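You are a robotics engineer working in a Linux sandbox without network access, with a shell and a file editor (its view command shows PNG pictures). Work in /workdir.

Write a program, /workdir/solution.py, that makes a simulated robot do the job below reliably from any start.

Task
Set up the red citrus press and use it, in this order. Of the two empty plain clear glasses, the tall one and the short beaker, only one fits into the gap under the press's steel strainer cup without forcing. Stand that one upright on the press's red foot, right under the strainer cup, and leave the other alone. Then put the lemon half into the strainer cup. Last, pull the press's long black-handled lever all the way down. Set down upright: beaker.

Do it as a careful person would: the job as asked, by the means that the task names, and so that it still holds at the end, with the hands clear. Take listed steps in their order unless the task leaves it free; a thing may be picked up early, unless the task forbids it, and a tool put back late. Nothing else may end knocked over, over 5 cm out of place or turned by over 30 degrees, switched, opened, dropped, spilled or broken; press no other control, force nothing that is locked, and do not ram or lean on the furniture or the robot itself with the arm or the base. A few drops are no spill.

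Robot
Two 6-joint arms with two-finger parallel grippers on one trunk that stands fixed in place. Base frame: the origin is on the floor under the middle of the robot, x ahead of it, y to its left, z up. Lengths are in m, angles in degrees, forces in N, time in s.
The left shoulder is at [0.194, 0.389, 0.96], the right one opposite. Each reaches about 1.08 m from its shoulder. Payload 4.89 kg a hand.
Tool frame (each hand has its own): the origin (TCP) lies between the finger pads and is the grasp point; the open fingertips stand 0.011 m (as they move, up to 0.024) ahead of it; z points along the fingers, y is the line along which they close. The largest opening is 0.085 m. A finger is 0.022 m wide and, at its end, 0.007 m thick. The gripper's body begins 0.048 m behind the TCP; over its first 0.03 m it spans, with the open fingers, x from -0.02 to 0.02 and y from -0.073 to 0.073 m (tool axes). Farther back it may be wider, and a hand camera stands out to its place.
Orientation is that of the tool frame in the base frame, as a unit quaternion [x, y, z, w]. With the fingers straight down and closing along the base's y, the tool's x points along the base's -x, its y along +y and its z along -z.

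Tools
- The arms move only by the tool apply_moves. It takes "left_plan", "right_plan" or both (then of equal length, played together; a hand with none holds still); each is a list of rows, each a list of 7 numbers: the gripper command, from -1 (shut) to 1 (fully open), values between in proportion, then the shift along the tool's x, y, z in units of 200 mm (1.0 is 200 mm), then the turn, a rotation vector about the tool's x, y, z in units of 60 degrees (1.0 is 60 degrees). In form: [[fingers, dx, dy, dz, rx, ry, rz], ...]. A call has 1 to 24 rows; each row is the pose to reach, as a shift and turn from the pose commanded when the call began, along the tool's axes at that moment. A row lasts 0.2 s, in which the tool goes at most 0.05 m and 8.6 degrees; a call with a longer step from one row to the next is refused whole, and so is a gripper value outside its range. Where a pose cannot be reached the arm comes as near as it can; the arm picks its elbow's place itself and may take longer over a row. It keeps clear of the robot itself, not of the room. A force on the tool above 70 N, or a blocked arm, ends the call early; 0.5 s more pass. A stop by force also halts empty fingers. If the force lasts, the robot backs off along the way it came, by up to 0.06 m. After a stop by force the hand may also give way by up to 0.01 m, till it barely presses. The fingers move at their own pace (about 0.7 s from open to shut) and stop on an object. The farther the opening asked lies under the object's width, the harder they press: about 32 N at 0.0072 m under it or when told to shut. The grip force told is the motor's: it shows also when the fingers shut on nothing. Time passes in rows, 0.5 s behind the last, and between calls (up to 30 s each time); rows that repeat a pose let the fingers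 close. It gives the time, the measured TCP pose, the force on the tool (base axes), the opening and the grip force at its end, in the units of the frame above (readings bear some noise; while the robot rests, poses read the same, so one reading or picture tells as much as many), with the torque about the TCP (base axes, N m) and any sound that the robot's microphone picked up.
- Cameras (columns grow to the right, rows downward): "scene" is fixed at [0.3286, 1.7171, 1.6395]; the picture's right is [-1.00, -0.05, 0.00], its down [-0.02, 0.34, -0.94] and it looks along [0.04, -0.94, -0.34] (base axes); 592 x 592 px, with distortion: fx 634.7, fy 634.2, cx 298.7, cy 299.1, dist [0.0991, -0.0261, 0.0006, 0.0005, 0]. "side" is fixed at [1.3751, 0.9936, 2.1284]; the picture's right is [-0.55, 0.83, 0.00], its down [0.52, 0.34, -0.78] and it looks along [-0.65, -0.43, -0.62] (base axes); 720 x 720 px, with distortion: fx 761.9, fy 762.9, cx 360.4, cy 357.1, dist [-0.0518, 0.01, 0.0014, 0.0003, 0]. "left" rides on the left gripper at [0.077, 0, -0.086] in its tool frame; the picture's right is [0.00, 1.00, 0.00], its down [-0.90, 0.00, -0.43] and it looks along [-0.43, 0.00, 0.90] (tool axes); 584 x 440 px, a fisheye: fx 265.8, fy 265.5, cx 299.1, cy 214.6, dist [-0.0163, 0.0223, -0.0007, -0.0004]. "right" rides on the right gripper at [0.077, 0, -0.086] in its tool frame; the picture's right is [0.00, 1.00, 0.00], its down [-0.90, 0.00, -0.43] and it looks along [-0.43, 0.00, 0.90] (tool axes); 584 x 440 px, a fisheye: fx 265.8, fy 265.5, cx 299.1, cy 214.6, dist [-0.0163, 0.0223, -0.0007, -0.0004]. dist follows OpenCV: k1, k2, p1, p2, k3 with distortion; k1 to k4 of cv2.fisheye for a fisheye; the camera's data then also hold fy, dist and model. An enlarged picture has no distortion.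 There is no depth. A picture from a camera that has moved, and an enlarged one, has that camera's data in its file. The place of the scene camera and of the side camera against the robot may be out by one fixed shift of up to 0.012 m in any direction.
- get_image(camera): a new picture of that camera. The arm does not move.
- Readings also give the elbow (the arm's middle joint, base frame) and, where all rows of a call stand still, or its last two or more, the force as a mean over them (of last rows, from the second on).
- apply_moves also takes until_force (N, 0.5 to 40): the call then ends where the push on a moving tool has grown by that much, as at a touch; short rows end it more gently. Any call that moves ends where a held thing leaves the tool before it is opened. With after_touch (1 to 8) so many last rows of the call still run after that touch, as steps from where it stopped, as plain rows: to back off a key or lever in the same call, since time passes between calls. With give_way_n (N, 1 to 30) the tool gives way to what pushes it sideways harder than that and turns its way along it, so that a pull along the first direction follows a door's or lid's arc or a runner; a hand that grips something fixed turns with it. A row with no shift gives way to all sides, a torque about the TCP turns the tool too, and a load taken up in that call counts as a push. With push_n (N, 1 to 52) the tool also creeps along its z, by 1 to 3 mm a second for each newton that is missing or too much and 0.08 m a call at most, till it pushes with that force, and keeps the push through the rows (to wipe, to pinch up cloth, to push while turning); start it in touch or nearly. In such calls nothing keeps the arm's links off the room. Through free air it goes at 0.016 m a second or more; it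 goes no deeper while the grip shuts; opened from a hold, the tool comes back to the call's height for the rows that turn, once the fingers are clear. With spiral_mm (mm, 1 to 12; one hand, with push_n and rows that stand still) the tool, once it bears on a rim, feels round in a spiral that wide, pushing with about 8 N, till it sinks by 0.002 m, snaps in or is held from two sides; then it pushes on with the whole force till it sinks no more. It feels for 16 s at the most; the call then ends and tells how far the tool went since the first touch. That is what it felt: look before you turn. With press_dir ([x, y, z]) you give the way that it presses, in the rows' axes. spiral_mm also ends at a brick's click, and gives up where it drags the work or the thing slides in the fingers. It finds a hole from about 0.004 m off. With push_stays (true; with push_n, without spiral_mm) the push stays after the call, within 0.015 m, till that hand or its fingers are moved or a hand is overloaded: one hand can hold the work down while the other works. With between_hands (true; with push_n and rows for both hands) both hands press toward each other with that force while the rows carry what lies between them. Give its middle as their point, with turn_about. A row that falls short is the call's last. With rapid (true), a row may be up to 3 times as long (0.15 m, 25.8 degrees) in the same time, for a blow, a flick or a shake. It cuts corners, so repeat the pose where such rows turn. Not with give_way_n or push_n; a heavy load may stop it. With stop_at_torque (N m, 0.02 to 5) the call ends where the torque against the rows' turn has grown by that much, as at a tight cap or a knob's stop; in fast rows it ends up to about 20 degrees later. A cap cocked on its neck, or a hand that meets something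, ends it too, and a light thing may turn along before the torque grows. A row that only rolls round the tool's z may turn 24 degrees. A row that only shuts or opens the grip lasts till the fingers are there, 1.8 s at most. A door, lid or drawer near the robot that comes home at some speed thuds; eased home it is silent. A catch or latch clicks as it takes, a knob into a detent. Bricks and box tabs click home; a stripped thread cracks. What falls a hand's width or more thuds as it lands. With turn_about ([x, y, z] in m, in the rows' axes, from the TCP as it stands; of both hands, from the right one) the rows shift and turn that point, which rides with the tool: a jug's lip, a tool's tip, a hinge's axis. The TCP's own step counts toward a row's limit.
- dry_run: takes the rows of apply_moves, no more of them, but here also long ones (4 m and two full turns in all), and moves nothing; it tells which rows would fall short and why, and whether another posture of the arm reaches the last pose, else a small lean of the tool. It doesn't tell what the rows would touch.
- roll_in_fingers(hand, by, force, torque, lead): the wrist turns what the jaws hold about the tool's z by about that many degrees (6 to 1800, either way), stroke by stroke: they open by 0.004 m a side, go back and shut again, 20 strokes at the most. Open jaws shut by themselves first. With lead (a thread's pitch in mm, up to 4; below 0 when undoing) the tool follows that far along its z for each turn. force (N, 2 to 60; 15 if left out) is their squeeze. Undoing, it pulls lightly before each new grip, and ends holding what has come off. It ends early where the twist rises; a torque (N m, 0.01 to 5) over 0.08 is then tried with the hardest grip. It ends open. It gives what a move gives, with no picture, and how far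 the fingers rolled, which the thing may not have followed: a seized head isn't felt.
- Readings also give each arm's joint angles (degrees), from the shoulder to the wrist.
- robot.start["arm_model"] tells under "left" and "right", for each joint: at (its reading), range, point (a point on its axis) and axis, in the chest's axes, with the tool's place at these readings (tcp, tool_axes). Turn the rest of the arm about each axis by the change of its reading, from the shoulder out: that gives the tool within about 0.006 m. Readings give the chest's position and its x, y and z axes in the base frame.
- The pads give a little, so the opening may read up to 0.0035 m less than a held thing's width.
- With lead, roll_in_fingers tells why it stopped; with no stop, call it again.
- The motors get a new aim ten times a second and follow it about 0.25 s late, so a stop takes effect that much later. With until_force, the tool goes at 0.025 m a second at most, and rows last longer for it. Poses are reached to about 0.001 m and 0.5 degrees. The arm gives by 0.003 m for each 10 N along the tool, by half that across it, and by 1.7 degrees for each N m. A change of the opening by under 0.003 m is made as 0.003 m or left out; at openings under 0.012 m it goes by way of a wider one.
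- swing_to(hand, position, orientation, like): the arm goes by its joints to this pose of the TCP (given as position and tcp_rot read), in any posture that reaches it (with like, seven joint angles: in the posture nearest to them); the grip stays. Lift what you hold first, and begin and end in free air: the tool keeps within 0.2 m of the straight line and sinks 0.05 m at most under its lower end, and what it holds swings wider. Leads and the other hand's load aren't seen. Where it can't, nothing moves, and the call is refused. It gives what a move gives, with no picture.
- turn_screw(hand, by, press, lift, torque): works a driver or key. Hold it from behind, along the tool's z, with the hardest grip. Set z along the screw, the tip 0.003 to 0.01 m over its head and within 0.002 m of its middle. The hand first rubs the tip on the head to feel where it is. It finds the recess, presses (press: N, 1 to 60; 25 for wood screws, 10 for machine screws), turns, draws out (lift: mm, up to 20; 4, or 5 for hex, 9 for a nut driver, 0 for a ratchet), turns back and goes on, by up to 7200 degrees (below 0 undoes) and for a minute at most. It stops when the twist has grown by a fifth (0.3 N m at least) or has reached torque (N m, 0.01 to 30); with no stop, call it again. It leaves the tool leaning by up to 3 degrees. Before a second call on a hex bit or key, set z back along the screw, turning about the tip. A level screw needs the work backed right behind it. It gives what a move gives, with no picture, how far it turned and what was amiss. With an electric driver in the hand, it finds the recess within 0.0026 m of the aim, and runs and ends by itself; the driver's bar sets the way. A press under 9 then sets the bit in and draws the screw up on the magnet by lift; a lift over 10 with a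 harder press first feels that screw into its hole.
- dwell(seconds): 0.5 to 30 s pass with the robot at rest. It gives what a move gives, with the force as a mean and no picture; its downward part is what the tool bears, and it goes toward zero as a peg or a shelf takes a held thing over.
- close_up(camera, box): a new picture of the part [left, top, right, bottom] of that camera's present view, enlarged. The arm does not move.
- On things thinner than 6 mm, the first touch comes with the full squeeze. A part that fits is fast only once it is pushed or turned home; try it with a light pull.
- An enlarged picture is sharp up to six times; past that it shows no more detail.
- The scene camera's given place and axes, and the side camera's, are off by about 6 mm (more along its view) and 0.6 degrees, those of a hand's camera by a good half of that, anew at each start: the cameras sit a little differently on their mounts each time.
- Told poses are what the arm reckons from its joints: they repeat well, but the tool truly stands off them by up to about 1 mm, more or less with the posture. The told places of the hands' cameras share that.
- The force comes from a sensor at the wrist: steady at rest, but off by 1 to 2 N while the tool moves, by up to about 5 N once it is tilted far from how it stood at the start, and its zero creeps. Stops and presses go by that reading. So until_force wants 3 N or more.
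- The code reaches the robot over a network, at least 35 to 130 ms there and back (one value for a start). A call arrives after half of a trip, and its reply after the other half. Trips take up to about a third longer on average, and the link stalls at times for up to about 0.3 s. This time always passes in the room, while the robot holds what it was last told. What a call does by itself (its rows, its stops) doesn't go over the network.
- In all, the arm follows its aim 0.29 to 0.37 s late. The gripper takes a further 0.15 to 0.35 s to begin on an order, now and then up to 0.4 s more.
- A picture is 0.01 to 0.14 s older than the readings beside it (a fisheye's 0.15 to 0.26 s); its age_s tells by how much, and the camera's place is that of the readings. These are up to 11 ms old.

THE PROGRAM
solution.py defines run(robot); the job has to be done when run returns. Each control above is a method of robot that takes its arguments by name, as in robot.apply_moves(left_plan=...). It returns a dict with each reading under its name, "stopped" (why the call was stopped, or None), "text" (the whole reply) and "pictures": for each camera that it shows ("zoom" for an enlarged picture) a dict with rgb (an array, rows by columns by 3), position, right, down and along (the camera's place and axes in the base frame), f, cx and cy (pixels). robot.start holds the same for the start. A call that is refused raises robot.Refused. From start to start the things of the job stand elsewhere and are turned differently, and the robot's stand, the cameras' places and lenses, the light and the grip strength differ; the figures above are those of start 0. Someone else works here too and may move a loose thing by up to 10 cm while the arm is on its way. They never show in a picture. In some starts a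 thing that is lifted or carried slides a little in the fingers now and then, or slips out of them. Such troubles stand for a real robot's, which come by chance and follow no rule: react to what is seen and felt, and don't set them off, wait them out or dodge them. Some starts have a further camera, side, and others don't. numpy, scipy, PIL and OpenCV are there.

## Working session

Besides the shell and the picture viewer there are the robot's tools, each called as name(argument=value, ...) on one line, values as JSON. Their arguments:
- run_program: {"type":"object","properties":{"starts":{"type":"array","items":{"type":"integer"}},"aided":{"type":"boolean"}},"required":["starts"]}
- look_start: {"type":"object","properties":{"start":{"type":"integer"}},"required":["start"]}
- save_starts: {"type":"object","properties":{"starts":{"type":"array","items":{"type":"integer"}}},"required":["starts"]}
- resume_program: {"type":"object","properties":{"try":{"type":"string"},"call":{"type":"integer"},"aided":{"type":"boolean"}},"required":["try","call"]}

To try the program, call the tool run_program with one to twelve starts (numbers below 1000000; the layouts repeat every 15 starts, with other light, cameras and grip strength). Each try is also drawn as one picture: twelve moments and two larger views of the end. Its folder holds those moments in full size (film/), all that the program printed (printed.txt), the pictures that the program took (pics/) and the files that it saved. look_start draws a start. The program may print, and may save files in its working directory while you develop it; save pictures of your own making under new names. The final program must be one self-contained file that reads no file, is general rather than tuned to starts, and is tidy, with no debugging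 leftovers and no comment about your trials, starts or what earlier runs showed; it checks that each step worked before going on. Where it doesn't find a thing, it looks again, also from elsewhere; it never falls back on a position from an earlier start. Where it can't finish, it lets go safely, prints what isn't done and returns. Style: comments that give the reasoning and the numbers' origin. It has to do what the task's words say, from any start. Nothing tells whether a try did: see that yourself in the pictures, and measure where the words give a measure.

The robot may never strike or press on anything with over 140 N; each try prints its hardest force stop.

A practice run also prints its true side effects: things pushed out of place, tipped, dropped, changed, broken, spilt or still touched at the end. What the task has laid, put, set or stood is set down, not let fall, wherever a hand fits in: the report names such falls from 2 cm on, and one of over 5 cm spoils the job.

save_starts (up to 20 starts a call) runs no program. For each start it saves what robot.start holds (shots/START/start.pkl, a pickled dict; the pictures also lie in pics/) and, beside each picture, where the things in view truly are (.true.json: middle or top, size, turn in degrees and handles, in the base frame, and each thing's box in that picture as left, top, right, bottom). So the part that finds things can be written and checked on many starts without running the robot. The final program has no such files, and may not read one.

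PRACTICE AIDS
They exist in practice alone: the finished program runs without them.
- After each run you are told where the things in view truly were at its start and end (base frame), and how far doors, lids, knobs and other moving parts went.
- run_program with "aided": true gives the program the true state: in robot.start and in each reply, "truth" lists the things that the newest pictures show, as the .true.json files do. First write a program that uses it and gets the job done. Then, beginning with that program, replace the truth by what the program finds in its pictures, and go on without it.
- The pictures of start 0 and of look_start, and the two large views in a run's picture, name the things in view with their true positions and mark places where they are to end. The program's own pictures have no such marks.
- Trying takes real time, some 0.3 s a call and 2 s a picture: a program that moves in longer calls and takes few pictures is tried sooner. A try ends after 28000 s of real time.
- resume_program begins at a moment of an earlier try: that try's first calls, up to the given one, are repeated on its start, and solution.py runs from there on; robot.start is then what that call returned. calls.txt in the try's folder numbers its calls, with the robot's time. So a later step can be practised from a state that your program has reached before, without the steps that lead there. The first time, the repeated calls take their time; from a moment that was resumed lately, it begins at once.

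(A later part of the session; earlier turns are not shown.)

```bash
cd /workdir && cat src/30_arm.py src/50_plan.py
```

```text
# ---------------------------------------------------------------------------------------------------
# The arms
# ---------------------------------------------------------------------------------------------------

MAX_OPENING = 0.085
CAMERA, CAMERA_TILT = np.array([0.077, 0.0, -0.086]), 25.5  # the hand camera, as the robot's data give it
TRUNK = union([box((-0.1, -0.56, 0.7), (0.19, 0.56, 0.8)), post(0, 0, 0.09, 0.8, 1.6)])  # shoulder beam and mast
SHORT = "it fell short of its aim"


def hand_spheres(opening):
    """The gripper as rows of x, y, z and radius in the tool frame, from its description and from pictures."""
    half = opening / 2
    tip = 0.024 - 0.013 * (opening / MAX_OPENING) ** 2  # the fingers swing forward as they shut
    fingers = [(x, side * (half + 0.006), tip - back, 0.006)
               for side in (1, -1) for x in (-0.005, 0.005) for back in (0.006, 0.02, 0.034)]
    links = [(x, side * y, z, 0.01) for side in (1, -1) for x in (-0.009, 0.009)
             for y, z in ((half + 0.022, tip - 0.048), (half / 2 + 0.041, tip - 0.075), (0.06, -0.088))]
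    palm = [(0, y, -0.064, 0.018) for y in (-0.02, 0, 0.02)]
    body = [(0, 0, z, 0.039) for z in (-0.12, -0.15, -0.18, -0.21, -0.24, -0.265)]
    plug = [(-0.055, y, z, 0.001) for y in (-0.016, 0, 0.016) for z in (-0.085, -0.096, -0.108, -0.12)]
    camera = [(x, y, z, 0.001) for y in (-0.013, 0.013)
              for x, z in ((0.088, -0.081), (0.066, -0.091), (0.099, -0.103), (0.076, -0.114))]
    return np.array(fingers + links + palm + body + plug + camera)


class Kinematics:
    """An arm with an upright first axis, three parallel axes and a two-axis wrist, from robot.start."""
    JOINTS = [0, 1, 3, 4, 5, 6]  # the third of the seven readings is always zero

    def __init__(self, start, hand):
        model = start["arm_model"][hand]
        chest, axes = np.array(start["chest position"]), np.array(start["chest axes"])
        self.q0 = np.radians(model["at"])[self.JOINTS]
        self.low, self.high = np.radians(model["range"])[self.JOINTS].T
        self.point = chest + np.array(model["point"])[self.JOINTS] @ axes
        self.axis = unit(np.array(model["axis"])[self.JOINTS] @ axes)
        self.tcp = chest + np.array(model["tcp"]) @ axes
        self.rot = Rotation.from_matrix((np.array(model["tool_axes"]) @ axes).T).as_matrix()
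        self.hand_length = dot(self.tcp - self.point[4], self.rot[:, 2])
        self.wrist = self.tcp - self.hand_length * self.rot[:, 2]
        # The arm keeps the posture it is in: the one whose solution gives back its present angles.
        self.posture = min(itertools.product((1, -1), repeat=2), key=lambda posture: np.nan_to_num(
            np.abs(self.inverse(self.tcp[None], self.rot[None], posture) - self.q0).max(), nan=np.inf))

    def forward(self, q):
        """Joint points (n, 6, 3), joint axes (n, 6, 3), TCP (n, 3) and tool axes (n, 3, 3)."""
        rot, shift = np.tile(np.eye(3), (len(q), 1, 1)), np.zeros((len(q), 3))
        points, axes = [], []
        for j in range(6):
            points.append(apply(rot, self.point[j]) + shift)
            axes.append(apply(rot, self.axis[j]))
            rot = rot @ turn(self.axis[j], q[:, j] - self.q0[j])
            shift = points[-1] - apply(rot, self.point[j])
        return np.stack(points, 1), np.stack(axes, 1), apply(rot, self.tcp) + shift, rot @ self.rot

    def inverse(self, pos, rot, posture=None):
        """Joint angles (n, 6) in closed form, worked out as changes t0 to t5 from q0; NaN out of reach."""
        shoulder_side, wrist_side = posture or self.posture
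        p, w, normal = self.point, self.axis, self.axis[1]

        # The first joint turns the arm's plane until the wrist lies at its fixed offset from it.
        wrist = pos - self.hand_length * rot[:, :, 2] - p[0]
        with np.errstate(invalid="ignore"):
            offset = dot(self.wrist - p[0], normal) / np.hypot(wrist[:, 0], wrist[:, 1])
            t0 = angle_about(w[0], normal, wrist) + shoulder_side * np.arccos(offset)
        back = turn(w[0], -np.nan_to_num(t0))
        wrist, rot = apply(back, wrist) + p[0], back @ rot

        # The fifth axis lies in that plane and square to the fingers, which settles the wrist.
        link = wrist_side * unit(np.cross(normal, rot[:, :, 2]) + 1e-9)
        pitch = angle_about(normal, w[4], link)
        pitched = turn(normal, pitch) @ self.rot
        t4 = angle_about(link, pitched[:, :, 2], rot[:, :, 2])
        bent = turn(link, t4) @ pitched
        t5 = angle_about(rot[:, :, 2], bent[:, :, 0], rot[:, :, 0]) * np.sign(dot(w[5], self.rot[:, 2]))

        # Upper arm and forearm span the rest, by the law of cosines.
        reach = wrist - dot(self.wrist - p[4], w[4]) * link - p[1]
        upper, fore, reach = (v - dot(v, normal)[..., None] * normal for v in (p[2] - p[1], p[3] - p[2], reach))
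        a, b = np.linalg.norm(upper), np.linalg.norm(fore)
        cosine = (dot(reach, reach) - a * a - b * b) / (2 * a * b)
        bend = angle_about(normal, upper, fore)
        t2 = np.sign(bend) * np.arccos(np.clip(cosine, -1, 1)) - bend
        t1 = angle_about(normal, upper + apply(turn(normal, t2), fore), reach)

        q = self.q0 + np.stack([t0, t1, t2 * np.sign(dot(w[2], normal)),
                                (pitch - t1 - t2) * np.sign(dot(w[3], normal)), t4, t5], 1)
        middle = (self.low + self.high) / 2
        q = middle + (q - middle + np.pi) % (2 * np.pi) - np.pi
        q[np.isnan(t0) | (np.abs(cosine) > 1)] = np.nan
        return q


class Arm:
    """One arm: its last readings, its moves, and how much room a move would leave."""

    def __init__(self, robot, hand):
        self.robot, self.hand = robot, hand
        self.kin = Kinematics(robot.start, hand)
        self.read(robot.start)
        # Rows count from the commanded pose, which under load is not the measured one.
        self.aim, self.asked = self.pose, MAX_OPENING

    def read(self, reply):
        self.pos = np.array(reply[self.hand + "_position"], float)
        self.rot = Rotation.from_quat(reply[self.hand + "_tcp_rot"]).as_matrix()
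        self.pose = (self.pos, self.rot)
        self.force = np.array(reply[self.hand + "_force"], float)
        self.opening, self.squeeze = reply[self.hand + "_opening"], reply[self.hand + "_grip_force"]
        self.gripping = self.squeeze > 4  # idle, the motor reads under 1 N

    def plan_for(self, pos, rot):
        """Poses in the base frame as the plan argument of apply_moves or dry_run."""
        p0, r0 = self.aim
        rows = np.column_stack([np.full(len(pos), 2 * self.asked / MAX_OPENING - 1), (pos - p0) @ r0 / 0.2,
                                Rotation.from_matrix(r0.T @ rot).as_rotvec(degrees=True) / 60])
        return {self.hand + "_plan": rows.round(5).tolist()}

    def follow(self, poses, opening=None, speed=0.2, **options):
        """Go through the poses on straight lines. Returns why the arm stopped early, or None."""
        if opening is not None:
            self.asked = float(np.clip(opening, 0, MAX_OPENING))
        # A row lasts 0.2 s and may turn 8.6 degrees; a call has 24 rows at most.
        pos, rot = subdivide([self.aim, *poses], 0.2 * speed, min(7.5, 80 * speed))
        for first in range(1, len(pos), 24):
            p, r = pos[first:first + 24], rot[first:first + 24]
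            reply = self.robot.apply_moves(**self.plan_for(p, r), **options)
            self.read(reply)
            # An empty hand that is well off its aim has fallen short too; a loaded one is merely bent aside.
            astray = np.linalg.norm(self.pos - p[-1]) > 0.008 or angle_between(self.rot, r[-1]) > 3.5
            short = any("out of reach" in key for key in reply) or (astray and not self.gripping)
            stopped = reply["stopped"] or (SHORT if short else None)
            self.aim = self.pose if stopped else (p[-1], r[-1])
            if stopped:
                return stopped
        return None

    def grip(self, opening):
        self.follow([self.aim], opening)

    def touch_down(self):
        """Sink slowly until what is held stands on something; 3 N is the least that can be felt for sure."""
        self.follow([moved(self.aim, (COUNTER_Z - self.pos[2]) * UP)], speed=0.012, until_force=3)

    def reaches(self, poses):
        """Whether the robot itself agrees that it can go through these poses."""
        reply = self.robot.dry_run(**self.plan_for(*map(np.array, zip(*poses))))
        return self.hand + " hand would fall short" not in reply

    def joints(self, pose):
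        return self.kin.inverse(pose[0][None], pose[1][None])[0]

    def spheres(self, q):
        """Centres (n, 25, 3) and radii along the links: the first 6 make the upper arm, the last 8 the wrist."""
        points, axes, _, _ = self.kin.forward(q)
        _, shoulder, elbow, fourth, fifth, _ = points.swapaxes(0, 1)
        upper_end = elbow + dot(shoulder - elbow, axes[:, 1])[:, None] * axes[:, 1]
        wrist = fifth + dot(self.kin.wrist - self.kin.point[4], self.kin.axis[4]) * axes[:, 4]
        links = [(shoulder, upper_end, 0.06, 6), (upper_end, elbow, 0.062, 2), (elbow, fourth, 0.047, 9),
                 (fourth + 0.15 * (fourth - fifth), fifth, 0.044, 4), (fifth + 0.2 * (fifth - wrist), wrist, 0.044, 4)]
        centres = [a[:, None] + np.linspace(0, 1, count)[:, None] * (b - a)[:, None] for a, b, _, count in links]
        return np.concatenate(centres, 1), np.concatenate([[radius] * count for _, _, radius, count in links])

    def as_obstacle(self, pose):
        """This arm at a pose, as a shape for the other arm to avoid; three balls enclose the hand."""
        centres, radii = self.spheres(self.joints(pose)[None])
        hand = pose[0] - np.outer([0.04, 0.1, 0.18], pose[1][:, 2])
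        centres, radii = np.concatenate([centres[0], hand]), np.concatenate([radii, [0.085, 0.1, 0.05]])
        return lambda p: (np.linalg.norm(p[..., None, :] - centres, axis=-1) - radii).min(-1)

    def slack(self, pos, rot, room, opening=MAX_OPENING, held=None, joined=True):
        """For each pose, the gap that is left to the room, to the robot itself and to the joints' limits."""
        q = self.kin.inverse(pos, rot)
        impossible = np.isnan(q).any(1)
        if joined:  # along a path no joint may jump
            impossible[1:] |= np.abs(np.diff(q, axis=0)).max(1) > 0.5
        q[impossible] = self.kin.q0
        hand = hand_spheres(opening) if held is None else np.concatenate([hand_spheres(opening), held])
        hand_centres = pos[:, None] + hand[:, :3] @ rot.transpose(0, 2, 1)
        centres, radii = self.spheres(q)
        # The links are modelled more roughly than the hand, so they get 0.012 m extra.
        to_room = np.minimum((room(hand_centres) - hand[:, 3]).min(1), (room(centres) - radii).min(1) - 0.012)

        # Hand and wrist stay 0.02 m off the robot, or its own guard would bend the path.
        base = self.kin.point[0]
        own = union([rod(centres[:, :1], centres[:, 5:6], 0.06), rod(base + 0.02 * UP, base - 0.16 * UP, 0.07), TRUNK])
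        outer = np.concatenate([hand_centres, centres[:, -8:]], 1)
        to_robot = (own(outer) - np.concatenate([hand[:, 3], radii[-8:]])).min(1) - 0.02

        # Besides the joints' ends, a straight elbow and a straight wrist (both singular) are limits, and so
        # is a wrist folded past 145 degrees, where the hand meets the forearm. 4 degrees are kept in hand;
        # each further one counts as 0.003 m.
        elbow, fold = np.degrees(q[:, 2]), np.degrees(np.abs(q[:, 4]))
        to_ends = np.degrees(np.minimum(q - self.kin.low, self.kin.high - q).min(1))
        to_limits = (np.minimum.reduce([to_ends, elbow - 11.5, fold - 17, 145 - fold]) - 4) * 0.003
        return np.where(impossible, -1.0, np.minimum.reduce([to_room, to_robot, to_limits]))

    def clearance(self, poses, room, opening=MAX_OPENING, held=None):
        """The least slack on straight lines through the poses."""
        return self.slack(*subdivide(poses, 0.02, 6), room, opening, held).min()

    def route(self, goal, room, wanted):
        """Closely spaced poses to the goal, straight in joint angles or by way of one detour; else None."""
        q0, q1 = self.joints(self.aim), self.joints(goal)
        if np.isnan([q0, q1]).any():
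            return None
        ends = np.array([self.aim[0], goal[0]])
        end_slack = self.slack(ends, np.array([self.aim[1], goal[1]]), room, joined=False)

        def leg(a, b):
            count = int(np.degrees(np.abs(b - a).max()) / 2.5) + 2
            _, _, pos, rot = self.kin.forward(a + np.linspace(0, 1, count)[:, None] * (b - a))
            # An end may have less slack than is wanted; the demand then grows with the distance from it.
            eased = (end_slack - 0.002 + 0.15 * np.linalg.norm(pos[:, None] - ends, axis=-1)).min(1)
            return list(zip(pos, rot))[1:] if (self.slack(pos, rot, room) >= np.minimum(eased, wanted)).all() else None

        direct = leg(q0, q1)
        if direct:
            return direct
        # Detours are scattered ever wider round the straight line; the shortest one that is free is taken.
        rng = np.random.default_rng(0)
        spread = np.repeat([0.15, 0.3, 0.5, 0.8], 150)[:, None]
        vias = q0 + rng.uniform(0.1, 0.9, spread.shape) * (q1 - q0) + spread * rng.normal(size=(len(spread), 6))
        vias = vias[np.argsort(np.linalg.norm(vias - q0, axis=1) + np.linalg.norm(vias - q1, axis=1))]
        _, _, pos, rot = self.kin.forward(vias)
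        same_posture = np.abs(self.kin.inverse(pos, rot) - vias).max(1) < 0.02
        for via in vias[same_posture & (self.slack(pos, rot, room, joined=False) > wanted)]:
            first = leg(q0, via)
            second = first and leg(via, q1)
            if second:
                return first + second
        return None

    def travel(self, goal, room, opening=MAX_OPENING):
        """Go to a pose through free air. Returns whether the arm got there."""
        path = self.route(goal, room, 0.025) or self.route(goal, room, 0.012)
        if not path:
            return False
        # The finely checked path is thinned out to steps that just fit into one row each.
        rows = [self.aim]
        for pose, following in zip(path, path[1:]):
            if np.linalg.norm(following[0] - rows[-1][0]) > 0.04 or angle_between(rows[-1][1], following[1]) > 7.4:
                rows.append(pose)
        stopped = self.follow(rows[1:] + [goal], opening, speed=0.22)
        if stopped not in (None, SHORT):
            raise GiveUp(f"the {self.hand} arm was stopped on its way: {stopped}")
        return not stopped


# ---------------------------------------------------------------------------------------------------
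# Planning the moves
# ---------------------------------------------------------------------------------------------------

# Things are located to about 0.002 m: twice that is the least gap to plan with, and five times is ample.
LEAST, AMPLE = 0.004, 0.010
ABOVE_Z = 1.11  # a TCP at this height has its fingertips well above the clutter
LOW, SKIM = 0.012, 0.008  # the beaker's height over the counter, and over the foot (0.025 m would touch the spout)

# At 32 degrees the hand just fits in under the strainer while its camera stays off the counter. Steeper
# grips only serve to move the beaker out of a tight spot first. The lemon is best taken from above.
BEAKER_DIP, STEEP_BEAKER_DIPS, LEMON_DIPS = 32, (55, 43, 75), (70, 55, 43)
OPEN_FOR = {BEAKER: MAX_OPENING, LEMON: 0.08}
LET_GO = {BEAKER: MAX_OPENING, LEMON: 0.062}  # no wider, as the fingers are then inside the cup
# Far out on the handle the pull is least; the 0.022 m fingers still lie well inside its end.
LEVER_GRASP = 0.285

# A way leads down to a grasp by four poses: above the clutter, looking at the thing, near it, round it.
Way = namedtuple("Way", "cost heading poses")
Plan = namedtuple("Plan", "pick carry put")
# How the hand lies on the handle: swung round it (0: pointing along the press's x), leaning toward the
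# pivot, and with its camera to the one side or the other.
Hold = namedtuple("Hold", "swing lean flip")


def viewpoint(target, heading, elevation, distance):
    """The pose for looking at a target, which then shows 9 degrees above the picture's middle, off the fingers."""
    rot = tool_rot(heading, elevation + CAMERA_TILT - 9)
    return target - distance * tool_rot(heading, elevation)[:, 2] - rot @ CAMERA, rot


def from_above(poses):
    return [moved(poses[0], max(ABOVE_Z - poses[0][0][2], 0.01) * UP), *poses]


def beaker_ways(place, heading, dip):
    """The beaker is held a little above its middle, and 0.004 m short of its axis so its rim clears the palm."""
    ahead = level(heading)
    grasp = (place + (0.048 if dip == BEAKER_DIP else 0.06) * UP - 0.004 * ahead, tool_rot(heading, dip))
    # The last look is taken as late as can be, and the rim shows best from steeply above. A flatter hand
    # reaches further; under the strainer, only a way in from the side is open.
    for cost, back, height, looking_dip, near in ((0, 0.015, 0.123, 70, 0.03), (0.002, 0.015, 0.123, 55, 0.03),
                                                  (0.005, 0.015, 0.15, 40, 0.03), (0.004, 0.07, 0.105, 70, 0.006)):
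        looking = (place + height * UP - (back + 0.004) * ahead, tool_rot(heading, looking_dip))
        yield Way(cost, heading, from_above([looking, moved(grasp, near * UP - 0.85 * back * ahead), grasp]))


def lemon_ways(place, heading, dip):
    """The lemon is widest at its cut face, so the fingertips go down to 0.003 m above what it lies on."""
    rot = tool_rot(heading, dip)
    lowest = rot @ [0.011, 0, 0.019]  # half a finger's width, and the tips' lead when they hold the lemon
    grasp = (place + (0.003 - lowest[2]) * UP, rot)
    looking = moved(grasp, 0.055 * UP - 0.015 * level(heading))
    yield Way(0, heading, from_above([looking, moved(grasp, 0.035 * UP), grasp]))


def beaker_carries(pick, put, press):
    """Low and level, since a beaker that slips goes down between the fingers until it meets the counter.

    It rises just before the foot, by so much that it clears the edge even then, and stops 0.05 m short of
    the spout, where its middle is well over the foot and the hand is still clear of the strainer.
    """
    start, end = pick.poses[-1], put.poses[-1]
    if abs(end[0][2] - start[0][2]) < 0.005:  # no edge to cross
        yield [moved(start, LOW * UP), moved(end, LOW * UP)]
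    short = moved(end, (LOW + SKIM) * UP - 0.05 * level(put.heading))
    x, y, high = press.from_base(short[0])
    y = max(y, FOOT_HIGH[1] + RADIUS[BEAKER] + AMPLE)
    for lift in (LOW, LOW + BOARD_Z - COUNTER_Z):  # the second passes over the board
        lifted = moved(start, lift * UP)
        yield [lifted, *((press.to_base([x, y, z]), end[1]) for z in (lifted[0][2], high)), short]
        yield [moved(start, max(lift, high - start[0][2]) * UP), short]  # straight, where no low way is free


def lemon_carries(pick, put, press):
    """Low, in case it slips, to beside the press; then up and in, 0.022 m over the cup's rim."""
    lifted, over = moved(pick.poses[-1], 0.028 * UP), moved(put.poses[-1], 0.032 * UP)
    for side in (90, 120, 60, 150):
        out = level(np.degrees(press.yaw) + side)
        yield [lifted, (over[0] * FLAT + 0.15 * out + lifted[0][2] * UP, over[1]), moved(over, 0.12 * out), over]
    yield [lifted, moved(lifted, (over[0][2] - lifted[0][2]) * UP), over]  # straight up, where no low way is free


def held_spheres(name, place, grasp, room):
    """A held thing as small balls along its wall, in the form of hand_spheres.

    On a side where it stands close by something they shrink, just so far that it may move away from there.
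    """
    wall = place + np.array([(RADIUS[name] - 0.008) * level(angle) + z * UP
                             for angle in range(0, 360, 30) for z in np.linspace(0.008, HEIGHT[name] - 0.008, 3)])
    return np.column_stack([(wall - grasp[0]) @ grasp[1], np.minimum(room(wall + LOW * UP) - 1.25 * LEAST, 0.008)])


def plan_move(arm, room, press, name, source, target, dip, banned):
    """The roomiest way to take a thing from source to target, or None. Both things are round: any heading will do."""
    def usable(end, place, opening):
        # The last 0.02 m lie inside the cup, which the model takes as solid.
        hollow = (0.02 if place[2] > SPOUT_Z else 0.0) * UP
        for heading in range(-180, 180, 10):
            ways = (beaker_ways if name == BEAKER else lemon_ways)(place, heading, dip)
            rated = [(min(arm.clearance([*way.poses[:-1], moved(way.poses[-1], hollow)], room, opening), AMPLE), way)
                     for way in ways if (end, heading) not in banned]
            rated = [(free, way) for free, way in rated if free >= LEAST]
            if rated:
                yield max(rated, key=lambda option: option[0] - option[1].cost)

    def rating(pair):
        (pick_free, pick), (put_free, put) = pair
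        turning = abs((pick.heading - put.heading + 180) % 360 - 180)
        return pick_free + put_free - pick.cost - 0.001 * turning / 50  # 0.001 m of room is worth 50 degrees

    picks = list(usable("pick", source, OPEN_FOR[name]))
    pairs = itertools.product(picks, usable("put", target, LET_GO[name]) if picks else [])
    best, most = None, LEAST
    for (pick_free, pick), (put_free, put) in sorted(pairs, key=rating, reverse=True)[:80]:
        enough = min(pick_free, put_free, SKIM)
        held = held_spheres(name, source, pick.poses[-1], room)
        for carry in (beaker_carries if name == BEAKER else lemon_carries)(pick, put, press):
            if enough > most:
                free = min(arm.clearance(carry, room, 2 * RADIUS[name], held), enough)
                if free > most:
                    best, most = Plan(pick, carry, put), free
    return best


def lever_pose(press, hold, angle, back=0.0):
    """The hand on the handle, or back from it. Unswung, a finger pad pushes it square on, needing no friction."""
    along, ahead = lever_axes(angle)
    side = np.cos(np.radians(hold.swing)) * level(0) + np.sin(np.radians(hold.swing)) * ahead
    z = np.cos(np.radians(hold.lean)) * side - np.sin(np.radians(hold.lean)) * along
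    y = hold.flip * np.cross(along, side)
    return press.to_base(PIVOT + LEVER_GRASP * along - back * z), press.rot @ np.stack([np.cross(y, z), y, z], 1)


def lever_arc(press, hold, first, last):
    """Poses after the first angle up to the last; chords of 2.5 degrees leave the arc by under 0.0001 m."""
    return [lever_pose(press, hold, angle) for angle in np.linspace(first, last, int(abs(last - first) / 2.5) + 2)[1:]]


def lever_path(press, hold):
    """In from 0.1 m back, and down. The aim goes past level, since the arm gives under the load."""
    way_in = [lever_pose(press, hold, LEVER_UP, back) for back in (0.1, 0.0)]
    return way_in + lever_arc(press, hold, LEVER_UP, -4)
```

```bash
cd /workdir && sed -n 1,260p src/60_job.py
```

```text
# ---------------------------------------------------------------------------------------------------
# The job
# ---------------------------------------------------------------------------------------------------

# A chance match fits well under half of an outline; a rim is fainter than the lemon, and partly lost in glare.
# Over the whole counter chance has more tries, and a rim has to fit better.
LEAST_SCORE, LEAST_SURVEY_SCORE = {BEAKER: 0.35, LEMON: 0.55}, 0.42
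# Heading in the press's frame, elevation and distance for looking over the counter: steep, so little is hidden.
SURVEYS = ((0, 65, 0.55), (-40, 70, 0.5), (-80, 60, 0.5), (25, 60, 0.5))
# How far off the strainer's axis a thing counts as in place. The juice falls into the middle half of the
# beaker's mouth, and whatever lies on the grid is in the cup.
IN_PLACE = {BEAKER: RADIUS[BEAKER] / 2, LEMON: CUP_RADIUS}
# A beaker further off than this is worth one try at centring it.
CENTRED = {BEAKER: 0.008, LEMON: CUP_RADIUS}


def must(stopped):
    if stopped:
        raise GiveUp(f"the arm was stopped: {stopped}")


class Job:
    def __init__(self, robot):
        self.robot = robot
        self.arms = [Arm(robot, hand) for hand in ("left", "right")]
        self.arm = self.arms[0]  # the one that looks and carries; chosen once the press is found
        self.mount = np.zeros(6)  # of that arm's camera
        self.press = self.board = None
        self.places = {}  # the middle of each thing's underside, for as long as it can be trusted
        self.strength = 0.0
        self.surveys = itertools.cycle(SURVEYS)

    # What is in the way

    def other(self, arm):
        return self.arms[arm is self.arms[0]]

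    def things(self, without=None):
        """The fixtures and the loose things; these are padded by the error of a look from afar."""
        shapes = [self.press.holds(union(list(FIXTURES.values())))]
        shapes += [post(*place[:2], RADIUS[name] + 0.006, place[2], place[2] + HEIGHT[name] + 0.003)
                   for name, place in self.places.items() if name != without]
        if self.board:
            shapes.append(self.board.holds(box((*-BOARD_SIZE / 2 - 0.006, 0), (*BOARD_SIZE / 2 + 0.006, BOARD_Z))))
        return union(shapes)

    def room(self, arm, without=None):
        other = self.other(arm)
        return union([self.things(without), self.press.holds(raised_lever), other.as_obstacle(other.pose)])

    def airspace(self, arm):
        return union([self.room(arm), self.press.holds(CLUTTER)])

    def on_surface(self, places):
        """The places, set on the counter, the foot or the board; a thing may overhang an edge a little."""
        low = places * FLAT + (COUNTER_Z + 0.005) * UP
        z = np.where(FIXTURES["foot"](self.press.from_base(low)) < 0.005, FOOT_Z, COUNTER_Z)
        if self.board:
            z = np.where(BOARD(self.board.from_base(low)) < 0.012, BOARD_Z, z)
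        return places * FLAT + z[..., None] * UP

    # Looking

    def view(self, camera, picture):
        return View(camera, picture, self.mount if camera == self.arm.hand else np.zeros(6))

    def picture(self, camera):
        self.robot.dwell(seconds=0.5)  # a picture is up to 0.26 s old, and has to be of the arm at rest
        return self.view(camera, self.robot.get_image(camera=camera)["pictures"][camera])

    def zoom(self, view, points):
        """An enlargement round these points, which is sharper and exposed for them alone; None if out of view."""
        pixels = view.project(points)
        pixels = np.clip(pixels[pixels[:, 0] > -1e3], 0, np.array(view.rgb.shape[1::-1]) - 1)
        if len(pixels) == 0 or np.ptp(pixels, axis=0).min() < 16:
            return None
        reply = self.robot.close_up(camera=view.name, box=[int(v) for v in (*pixels.min(0), *pixels.max(0))])
        return self.view(view.name, reply["pictures"]["zoom"])

    def zoom_on(self, view, places, height):
        """An enlargement that shows the whole of a thing of this height at any of the places."""
        edge = places[[0, 0, -1, -1], [0, -1, 0, -1]]
        edge = edge + 0.045 * unit(edge - edge.mean(0))
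        return self.zoom(view, np.concatenate([edge, edge + height * UP]))

    def look(self, target, heading, elevation, distance, margin=0.02):
        """A picture of a target (press frame) from the free viewpoint nearest to the one asked for, or None."""
        changes = sorted(itertools.product((0, 15, -15, 30, -30, 50, -50), (0, 10, -10, -20), (1, 1.2, 0.85, 1.45)),
                         key=lambda c: abs(c[0]) / 20 + abs(c[1]) / 10 + abs(c[2] - 1) * 6)
        target, heading = self.press.to_base(target), heading + np.degrees(self.press.yaw)
        poses = [viewpoint(target, heading + a, elevation + b, distance * c) for a, b, c in changes]
        room = self.airspace(self.arm)
        free = self.arm.slack(*map(np.array, zip(*poses)), room, joined=False)
        for k in np.flatnonzero(free > margin)[:5]:
            if self.arm.travel(poses[k], room):
                return self.picture(self.arm.hand)
        return None

    def find_press(self):
        """Find the press roughly with all cameras at once, and give the work to the arm nearest its open side."""
        views = [self.view(camera, picture) for camera, picture in self.robot.start["pictures"].items()]
        for swivel in (45, -90, 45, None):
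            press, _ = match_press(views)
            zooms = [self.zoom(view, corners(press.origin + COUNTER_Z * UP, 0.17, 0.25)) for view in views]
            press, score = match_press([zoom for zoom in zooms if zoom] or views)
            if score > 0.5:
                self.press, open_side = press, press.to_base([0, 0.25, COUNTER_Z])
                self.arm = min(self.arms, key=lambda arm: np.linalg.norm(arm.kin.point[0] - open_side))
                return
            if swivel:
                # Nothing is known of the room yet, so the hands only rise and turn on the spot to look again.
                for arm in self.arms:
                    arm.follow([(arm.pos + 0.05 * UP, turn(UP, np.radians(swivel)) @ arm.rot)], until_force=10)
                views = [self.picture(view.name) for view in views]
        raise GiveUp("the press is nowhere to be seen")

    def measure_press(self):
        """Fit the press and the camera's mount to grid and screws, until three or more views agree to 0.002 m."""
        middle = (0, 0, (FOOT_Z + GRID_Z) / 2)
        outline = [*corners([*(FOOT_LOW + FOOT_HIGH) / 2, FOOT_Z], 0.115, 0), *corners([0, 0, GRID_Z], 0.06, 0)]
        zooms = []
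        # The first look keeps well away, as the press's place is still rough.
        for sight in (((0.1, 0.2, 0.95), 0, 65, 0.55, 0.05), (middle, 0, 50, 0.28), (middle, -90, 50, 0.3),
                      (middle, -45, 60, 0.35), (middle, -120, 40, 0.35), (middle, 20, 65, 0.4)):
            view = self.look(*sight)
            if view and not zooms:
                self.press, _ = match_press([view], self.press)
            zoom = view and self.zoom(view, self.press.to_base(outline))
            if not zoom:
                continue
            zooms.append(zoom)
            agreed = []
            for _ in range(2):  # the second round searches for the marks from the better fit
                marks = [mark for zoom in zooms for mark in press_marks(zoom, self.press)]
                if len(marks) >= 3:
                    self.press, self.mount[:], misses = fit_press(marks, self.press)
                    agreed = [point[2] for (_, point, _), miss in zip(marks, misses) if miss < 0.002]
            if len(zooms) >= 3 and len(agreed) >= 9 and agreed.count(GRID_Z) >= 2:
                return
        raise GiveUp("the press could not be measured")

    def scores(self, view, name, places):
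        if not view:
            return np.zeros(places.shape[:2])
        scores = lemon_scores(view, places) if name == LEMON else rim_scores(view, name, places)
        return scores * possible(view, self.press, name, places)

    def spot(self, view, name, near, reach):
        """A thing's place to 0.001 m, within reach of where it is expected; None if it isn't there."""
        right = view.camera()[1][:, 0]  # a search area that lies square in the picture is enlarged most
        places = near + grid([0, 0, 0], reach, 0.001) @ turn(UP, np.arctan2(right[1], right[0])).T
        in_cup = near[2] > SPOUT_Z
        places = places if in_cup else self.on_surface(places)
        zoom = self.zoom_on(view, places, HEIGHT[name])
        scores = self.scores(zoom, name, places)
        if in_cup:
            # The steel mirrors the lemon and dulls its outline. But the lemon also hides the grid's inner rings.
            found = scores.max() > 0.25 and match_grid(zoom, self.press, RADIUS[LEMON] - 0.006, 0.003)[1] < 0.23
        else:
            found = scores.max() > LEAST_SCORE[name]
        return places[peak(scores)] if found else None

    def seek_lemon(self, view, tiles):
        """Enlarge the likeliest spots in turn. The board gets its own enlargements, else its glare hides the lemon."""
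        if self.board:
            halves = [self.board.to_base(grid([x, 0, BOARD_Z], 0.07, 0.002)) for x in (-0.055, 0.055)]
            tiles = tiles + [(places, self.zoom_on(view, places, HEIGHT[LEMON])) for places in halves]
        hints = []
        for places, zoom in tiles:
            scores = self.scores(zoom, LEMON, places)
            if scores.max() > 0.2:
                hints.append((scores.max(), places[peak(scores)]))
        for _, hint in sorted(hints, key=lambda hint: -hint[0])[:4]:
            place = self.spot(view, LEMON, hint, 0.025)
            if place is not None:
                self.places[LEMON] = place
                return

    def survey(self):
        """Find anew all that isn't in the press yet, from one viewpoint after the other until nothing is missing."""
        self.places = {name: place for name, place in self.places.items() if self.in_place(name)}
        rims = {name: [] for name in (BEAKER, TALL_GLASS) if name not in self.places}
        # The counter's whole width, as far as the bar's tools, in six tiles that are enlarged one by one.
        area = self.press.to_base(grid([0.17, 0.15, COUNTER_Z], (0.27, 0.38), 0.002))
        tiles = [np.ix_(rows, columns) for rows in np.array_split(range(area.shape[0]), 2)
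                 for columns in np.array_split(range(area.shape[1]), 3)]
        guess = None
        for sight in itertools.islice(self.surveys, len(SURVEYS)):
            view = self.look((0.1, 0.22, 0.95), *sight)
            if not view:
                continue
            board, score = match_board(view, grid(self.press.to_base([0.15, 0.25, 0]), 0.45, 0.004), 0.004)
            if score > 0.5:
                self.board = board
            places = self.on_surface(area)
            zooms = [self.zoom_on(view, area[tile], HEIGHT[TALL_GLASS]) for tile in tiles]
            for name, maps in rims.items():
                scores = np.zeros(area.shape[:2])
                for tile, zoom in zip(tiles, zooms):
                    scores[tile] = self.scores(zoom, name, places[tile])
                maps.append(cv2.GaussianBlur(cv2.dilate(scores, np.ones((3, 3))), (0, 0), 0.7))
                if len(maps) > 1:
                    # One view can't tell a high rim from a low one farther off. Two views that agree on a
                    # place have measured the rim's height, and so told the beaker from the tall glass.
                    agreed = np.sort(maps, axis=0)[-2]
                    if agreed.max() > LEAST_SURVEY_SCORE:
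                        self.places[name] = places[peak(agreed)]
                    elif name == TALL_GLASS:
                        guess = places[peak(agreed)]
            if LEMON not in self.places:
                self.seek_lemon(view, [(places[tile], zoom) for tile, zoom in zip(tiles, zooms)])
            if self.board and len(self.places) == len(RADIUS):
                return
        if guess is not None:  # it is only to be avoided, so a faint sighting is better than none
            self.places.setdefault(TALL_GLASS, guess)

    def target(self, name):
        return self.press.to_base([0, 0, FOOT_Z if name == BEAKER else GRID_Z])

    def in_place(self, name, tolerance=IN_PLACE):
        return name in self.places and np.linalg.norm(self.places[name] - self.target(name)) < tolerance.get(name, 0)

    def check(self, name):
        """Look whether a thing is in its place in the press, from up to three sides."""
        target = self.target(name)
        self.places.pop(name, None)
        # The beaker's rim is seen from low down, in under the strainer.
        elevation, reach = (32, 0.04) if name == BEAKER else (55, 0.02)
        for heading in (-70, -100, -30):
            view = self.look(self.press.from_base(target) + 0.7 * HEIGHT[name] * UP, heading, elevation, 0.24)
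            place = view and self.spot(view, name, target, reach)
            if place is not None:
                self.places[name] = place
                break
        return self.in_place(name)

    def find(self, name):
        """Look over the counter and into the press, which hides its inside from afar; if need be, twice."""
        for _ in range(2):
            if name not in self.places:
                self.survey()
            if name not in self.places:
                self.check(name)
        if name not in self.places:
            raise GiveUp(f"the {name} is nowhere to be seen")

    # Moving the beaker and the lemon

    def plan(self, name, banned):
        """A plan and the place it leads to: the thing's place in the press if possible, else (None, None)."""
        room, source, target = self.room(self.arm, without=name), self.places[name], self.target(name)

        def attempt(start, end, dips):
            plans = (plan_move(self.arm, room, self.press, name, start, end, dip, banned) for dip in dips)
            return next(filter(None, plans), None)

        plan = attempt(source, target, LEMON_DIPS if name == LEMON else [BEAKER_DIP])
        if plan:
```

```bash
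cd /workdir && sed -n 260,510p src/60_job.py
```

```text
        if plan:
            return plan, target
        if name == BEAKER and not self.in_place(name):
            # With no room for the low grip where it stands, it first goes to a free spot before the foot.
            for x, y in ((0.02, 0.15), (0.08, 0.16), (-0.05, 0.15), (0.14, 0.2), (0.02, 0.22)):
                spot = self.press.to_base([x, y, COUNTER_Z])
                plan = attempt(spot, target, [BEAKER_DIP]) and attempt(source, spot, [BEAKER_DIP, *STEEP_BEAKER_DIPS])
                if plan:
                    return plan, spot
        return None, None

    def holding(self):
        """The motor also pulls on fingers that have shut on nothing, so they must stand apart too."""
        return self.arm.gripping and self.arm.opening > 0.035

    def take(self, name):
        """Shut the fingers on a thing, and tell whether they have it."""
        arm = self.arm
        if name == BEAKER:
            # 0.01 m under its width gives the full squeeze, which shows how strong this gripper is.
            arm.grip(2 * RADIUS[BEAKER] - 0.01)
            self.strength = arm.squeeze
            return arm.opening > 2 * RADIUS[BEAKER] - 0.006
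        # The lemon is 0.052 m wide between the pads and bears about 30 N unharmed. A gripper that is
        # stronger is asked for just 0.006 m under that width.
        arm.grip(0 if self.strength < 32 else 0.046)
        return self.holding()

    def withdraw(self, way):
        """Leave a thing by the way that leads to it, slowly while the fingers are still beside it."""
        stopped = self.arm.follow(way.poses[-2:-1], speed=0.07)
        must(stopped if stopped != SHORT else None)
        must(self.arm.follow(way.poses[-3::-1], speed=0.12))

    def escape(self, name):
        """Leave a thing that has slipped and may stand between the fingers: open, back off, then rise."""
        arm, room = self.arm, self.room(self.arm, without=name)
        arm.grip(OPEN_FOR[name] if arm.pos[2] < SPOUT_Z else LET_GO[name])
        backs = [moved(arm.aim, 0.004 * UP - back * unit(arm.rot[:, 2] * FLAT)) for back in (0.015, 0.06, 0.12)]
        paths = [[back, moved(back, max(ABOVE_Z - back[0][2], 0.04) * UP)] for back in backs]
        must(arm.follow(max(paths, key=lambda path: min(arm.clearance(path, room), AMPLE)), speed=0.06))

    def leave_here(self, name):
        """Let go of a thing that has touched down on the way, to take it anew from there."""
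        self.places[name] = self.on_surface(self.arm.pos + 0.004 * unit(self.arm.rot[:, 2] * FLAT))
        self.escape(name)

    def set_down(self, name, way):
        """Stand the held thing at the end of a way, by touch since it may have slid; let go, and leave."""
        arm, end = self.arm, way.poses[-1]
        arm.touch_down()
        if np.linalg.norm((end[0] - arm.pos) * FLAT) > 0.02:
            # The beaker stands short of the spout, and the hand's height tells how far it has slid. Over
            # 0.005 m would bring the hand too near the strainer; a lean of 10 degrees shows as just as much.
            slid = arm.pos[2] - end[0][2]
            if abs(slid) > 0.005:
                print(f"The {name} slid by {slid:.3f} m in the fingers.")
                self.leave_here(name)
                return
            arm.follow([moved(arm.aim, SKIM * UP), moved(end, (slid + SKIM) * UP)], speed=0.04)
            arm.touch_down()
        arm.grip(LET_GO[name])
        self.withdraw(way)

    def carry(self, name, plan):
        """Carry the held thing and set it down. Returns False if the way proved blocked."""
        arm, passed = self.arm, []
        for pose in plan.carry:
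            # The beaker feels its way over the foot's edge, which would tip it if it had only just slipped.
            feeling = {"until_force": 3} if name == BEAKER and pose is plan.carry[-1] else {}
            if arm.follow([pose], speed=0.04 if not passed else 0.07 if name == BEAKER else 0.12, **feeling):
                break
            passed.append(pose)
            if name == LEMON and arm.squeeze < 15:  # it has slid to a narrower part of its dome
                arm.grip(min(arm.asked, arm.opening - 0.0055))
        else:
            self.set_down(name, plan.put)
            return True
        # The move was cut short. Once all has settled, the fingers tell whether the thing is still there.
        # The lemon then goes all the way back; the beaker is always close over a surface.
        arm.read(self.robot.dwell(seconds=1))
        way_back = passed[::-1] if name == LEMON else passed[-1:]
        stopped = self.holding() and arm.follow(way_back or [arm.aim], speed=0.06)
        if not self.holding():
            print(f"The {name} slipped out of the fingers.")
            self.escape(name)
            return True
        must(stopped)
        print(f"The {name} met something on its way.")
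        arm.touch_down()
        self.leave_here(name)
        return False

    def move(self, name, plan, target):
        """Try a plan once. Returns False if the plan itself was at fault and should not be tried again."""
        arm, source = self.arm, self.places[name]
        top, looking, near, grasp = plan.pick.poses
        if not (arm.travel(top, self.airspace(arm), OPEN_FOR[name])
                and arm.reaches([looking, near, grasp, *plan.carry, *plan.put.poses[::-1]])):
            return False
        del self.places[name]
        stopped = arm.follow([looking], speed=0.1)
        seen = None if stopped else self.spot(self.picture(arm.hand), name, source, 0.03)
        if seen is None or np.linalg.norm(seen - source) > 0.005:
            # The plan has no room to spare for a thing that stands elsewhere, so it is made anew.
            print(f"The {name} is not where it was seen.")
            if seen is not None:
                self.places[name] = seen
            must(arm.follow([top]))
            return not stopped
        near, grasp, lifted = (moved(pose, seen - source) for pose in (near, grasp, plan.carry[0]))
        if arm.follow([near, grasp], speed=0.06, until_force=8) or not self.take(name):
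            print(f"The fingers missed the {name}.")
            arm.grip(OPEN_FOR[name])
            self.withdraw(plan.pick)
            return False
        workable = self.carry(name, plan._replace(carry=[lifted, *plan.carry[1:]]))
        if name not in self.places and np.allclose(target, self.target(name)):
            self.check(name)
        return workable

    def bring(self, name):
        """Find a thing and move it, afresh after each mishap, until it is seen in its place."""
        banned, tolerance, trouble = set(), CENTRED, "it was lost or moved again and again"
        for _ in range(10):
            self.find(name)
            if self.in_place(name, tolerance):
                return
            if self.in_place(name):
                tolerance = IN_PLACE
            plan, target = self.plan(name, banned)
            if plan and not self.move(name, plan, target):
                banned |= {("pick", plan.pick.heading), ("put", plan.put.heading)}
            elif not plan and not self.in_place(name):
                trouble = "there is no clear way to move it"
                del self.places[name]  # a fresh look may show more room
                banned.clear()
        if not self.in_place(name):
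            raise GiveUp(f"the {name} is not in its place: {trouble}")

    # The lever

    def plan_lever(self):
        """The arms and holds that can follow the whole arc: the roomiest and squarest first."""
        options, things = [], self.things()
        swings, leans = (0, 15, -15, 30, -30, 180, 160, 200), (0, -20, 20, 35, 50, 60)
        for hold, arm in itertools.product(map(Hold._make, itertools.product(swings, leans, (1, -1))), self.arms):
            path = lever_path(self.press, hold)
            free = arm.clearance(path, things)
            if free > 2 * LEAST and arm.clearance(path[:2], self.press.holds(raised_lever)) > LEAST:
                # Room beyond 0.025 m is of no use. Swinging by 30 degrees costs 0.006 m, leaning by 60 half of that.
                merit = min(free, 0.025) - 0.012 * abs(np.sin(np.radians(hold.swing))) - 0.003 * abs(hold.lean) / 60
                options.append((merit, arm, hold))
        return [option[1:] for option in sorted(options, key=lambda option: -option[0])]

    def make_way(self, arm, path):
        """If the other arm is near the path, park it at the nearest free spot round its own shoulder."""
        other = self.other(arm)
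        room, wanted = self.airspace(other), min(0.04, arm.clearance(path, self.things()))
        if arm.clearance(path, other.as_obstacle(other.pose)) >= wanted:
            return True
        spots = [(other.kin.point[0] * FLAT + out * level(heading) + z * UP, tool_rot(heading, 90))
                 for heading in range(-120, 121, 20) for out, z in ((0.33, 1.25), (0.33, 1.4), (0.22, 1.47))]
        return any(other.clearance([pose], room) > 0.025 and arm.clearance(path, other.as_obstacle(pose)) >= wanted
                   and other.travel(pose, room)
                   for pose in sorted(spots, key=lambda pose: np.linalg.norm(pose[0] - other.pos)))

    def lever_angle(self, arm):
        _, y, z = self.press.from_base(arm.pos) - PIVOT
        return np.degrees(np.arctan2(z, y))

    def work_lever(self, arm, hold):
        """Grip the handle, pull it to its stop and lead it back. Returns whether it went all the way."""
        arm.grip(0)
        if abs(arm.opening - 2 * HANDLE_RADIUS) > 0.006:
            return False
        # The dome meets the lemon about 2 degrees above the stop, so the end of the arc is taken slowly.
        stopped = (arm.follow(lever_arc(self.press, hold, LEVER_UP, 12), speed=0.08)
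                   or arm.follow(lever_arc(self.press, hold, 12, 4), speed=0.02))
        # The lemon yields at about 30 N on the handle. Each half degree of aim adds up to 6 N through the
        # arm's give; at the stop the push still grows but the hand goes no further.
        idle, push, lowest = arm.force[2], 0.0, self.lever_angle(arm)
        for angle in (1, *np.arange(0, -6.1, -0.5)):
            stopped = stopped or arm.follow([lever_pose(self.press, hold, angle)], speed=0.015)
            gained = max(lowest - self.lever_angle(arm), 0)
            push, lowest = max(push, arm.force[2] - idle), lowest - gained
            if stopped or push > 42 or (push > 30 and gained < 0.03):
                break
        # The hand's height gives the angle to about 0.5 degrees, provided that it still has the handle.
        done = push > 25 and lowest < 1.5 and arm.opening > 2 * HANDLE_RADIUS - 0.006
        if done:
            self.robot.dwell(seconds=3)  # for the juice to run
        # First the load comes off; the last degrees are eased home.
        free = max(self.lever_angle(arm), 6)
        near = max(free, LEVER_UP - 8)
        for first, last, speed in ((free, free, 0.02), (free, near, 0.08), (near, LEVER_UP - 0.5, 0.02)):
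            if arm.follow(lever_arc(self.press, hold, first, last), speed=speed):
                break
        return done

    def pull_lever(self):
        for arm, hold in self.plan_lever()[:6]:
            path = lever_path(self.press, hold)
            if not (self.make_way(arm, path) and arm.travel(path[0], self.airspace(arm)) and arm.reaches(path[1::2])):
                continue
            done = not arm.follow(path[1:2], speed=0.06, until_force=8) and self.work_lever(arm, hold)
            arm.grip(MAX_OPENING)
            must(arm.follow([moved(arm.aim, -0.1 * arm.rot[:, 2])], speed=0.1))
            if done:
                return
        raise GiveUp("the lever could not be pulled all the way down")

    def let_go(self):
        """Set down by touch whatever a hand still holds, and draw that hand back."""
        for arm in self.arms:
            if arm.gripping:
                arm.touch_down()
                arm.grip(arm.opening + 0.012)
                arm.follow([moved(arm.aim, -0.08 * arm.rot[:, 2])], speed=0.05, until_force=8)


def run(robot):
    job = Job(robot)
    to_do = ["stand the beaker under the strainer", "put the lemon half into the strainer", "pull the lever down"]
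    try:
        job.find_press()
        job.measure_press()
        job.bring(BEAKER)
        to_do.pop(0)
        job.places.pop(LEMON, None)  # it was last seen a while ago
        job.bring(LEMON)
        to_do.pop(0)
        if not job.check(BEAKER):  # no juice is pressed unless the beaker is still there to catch it
            to_do.insert(0, "stand the beaker under the strainer again")
            job.bring(BEAKER)
            to_do.pop(0)
        job.pull_lever()
    except (GiveUp, robot.Refused) as reason:
        print(f"Not done: {'; '.join(to_do)} ({reason}).")
        job.let_go()
    else:
        print("Done: the beaker and the lemon half are in place, and the lever went all the way down.")
```

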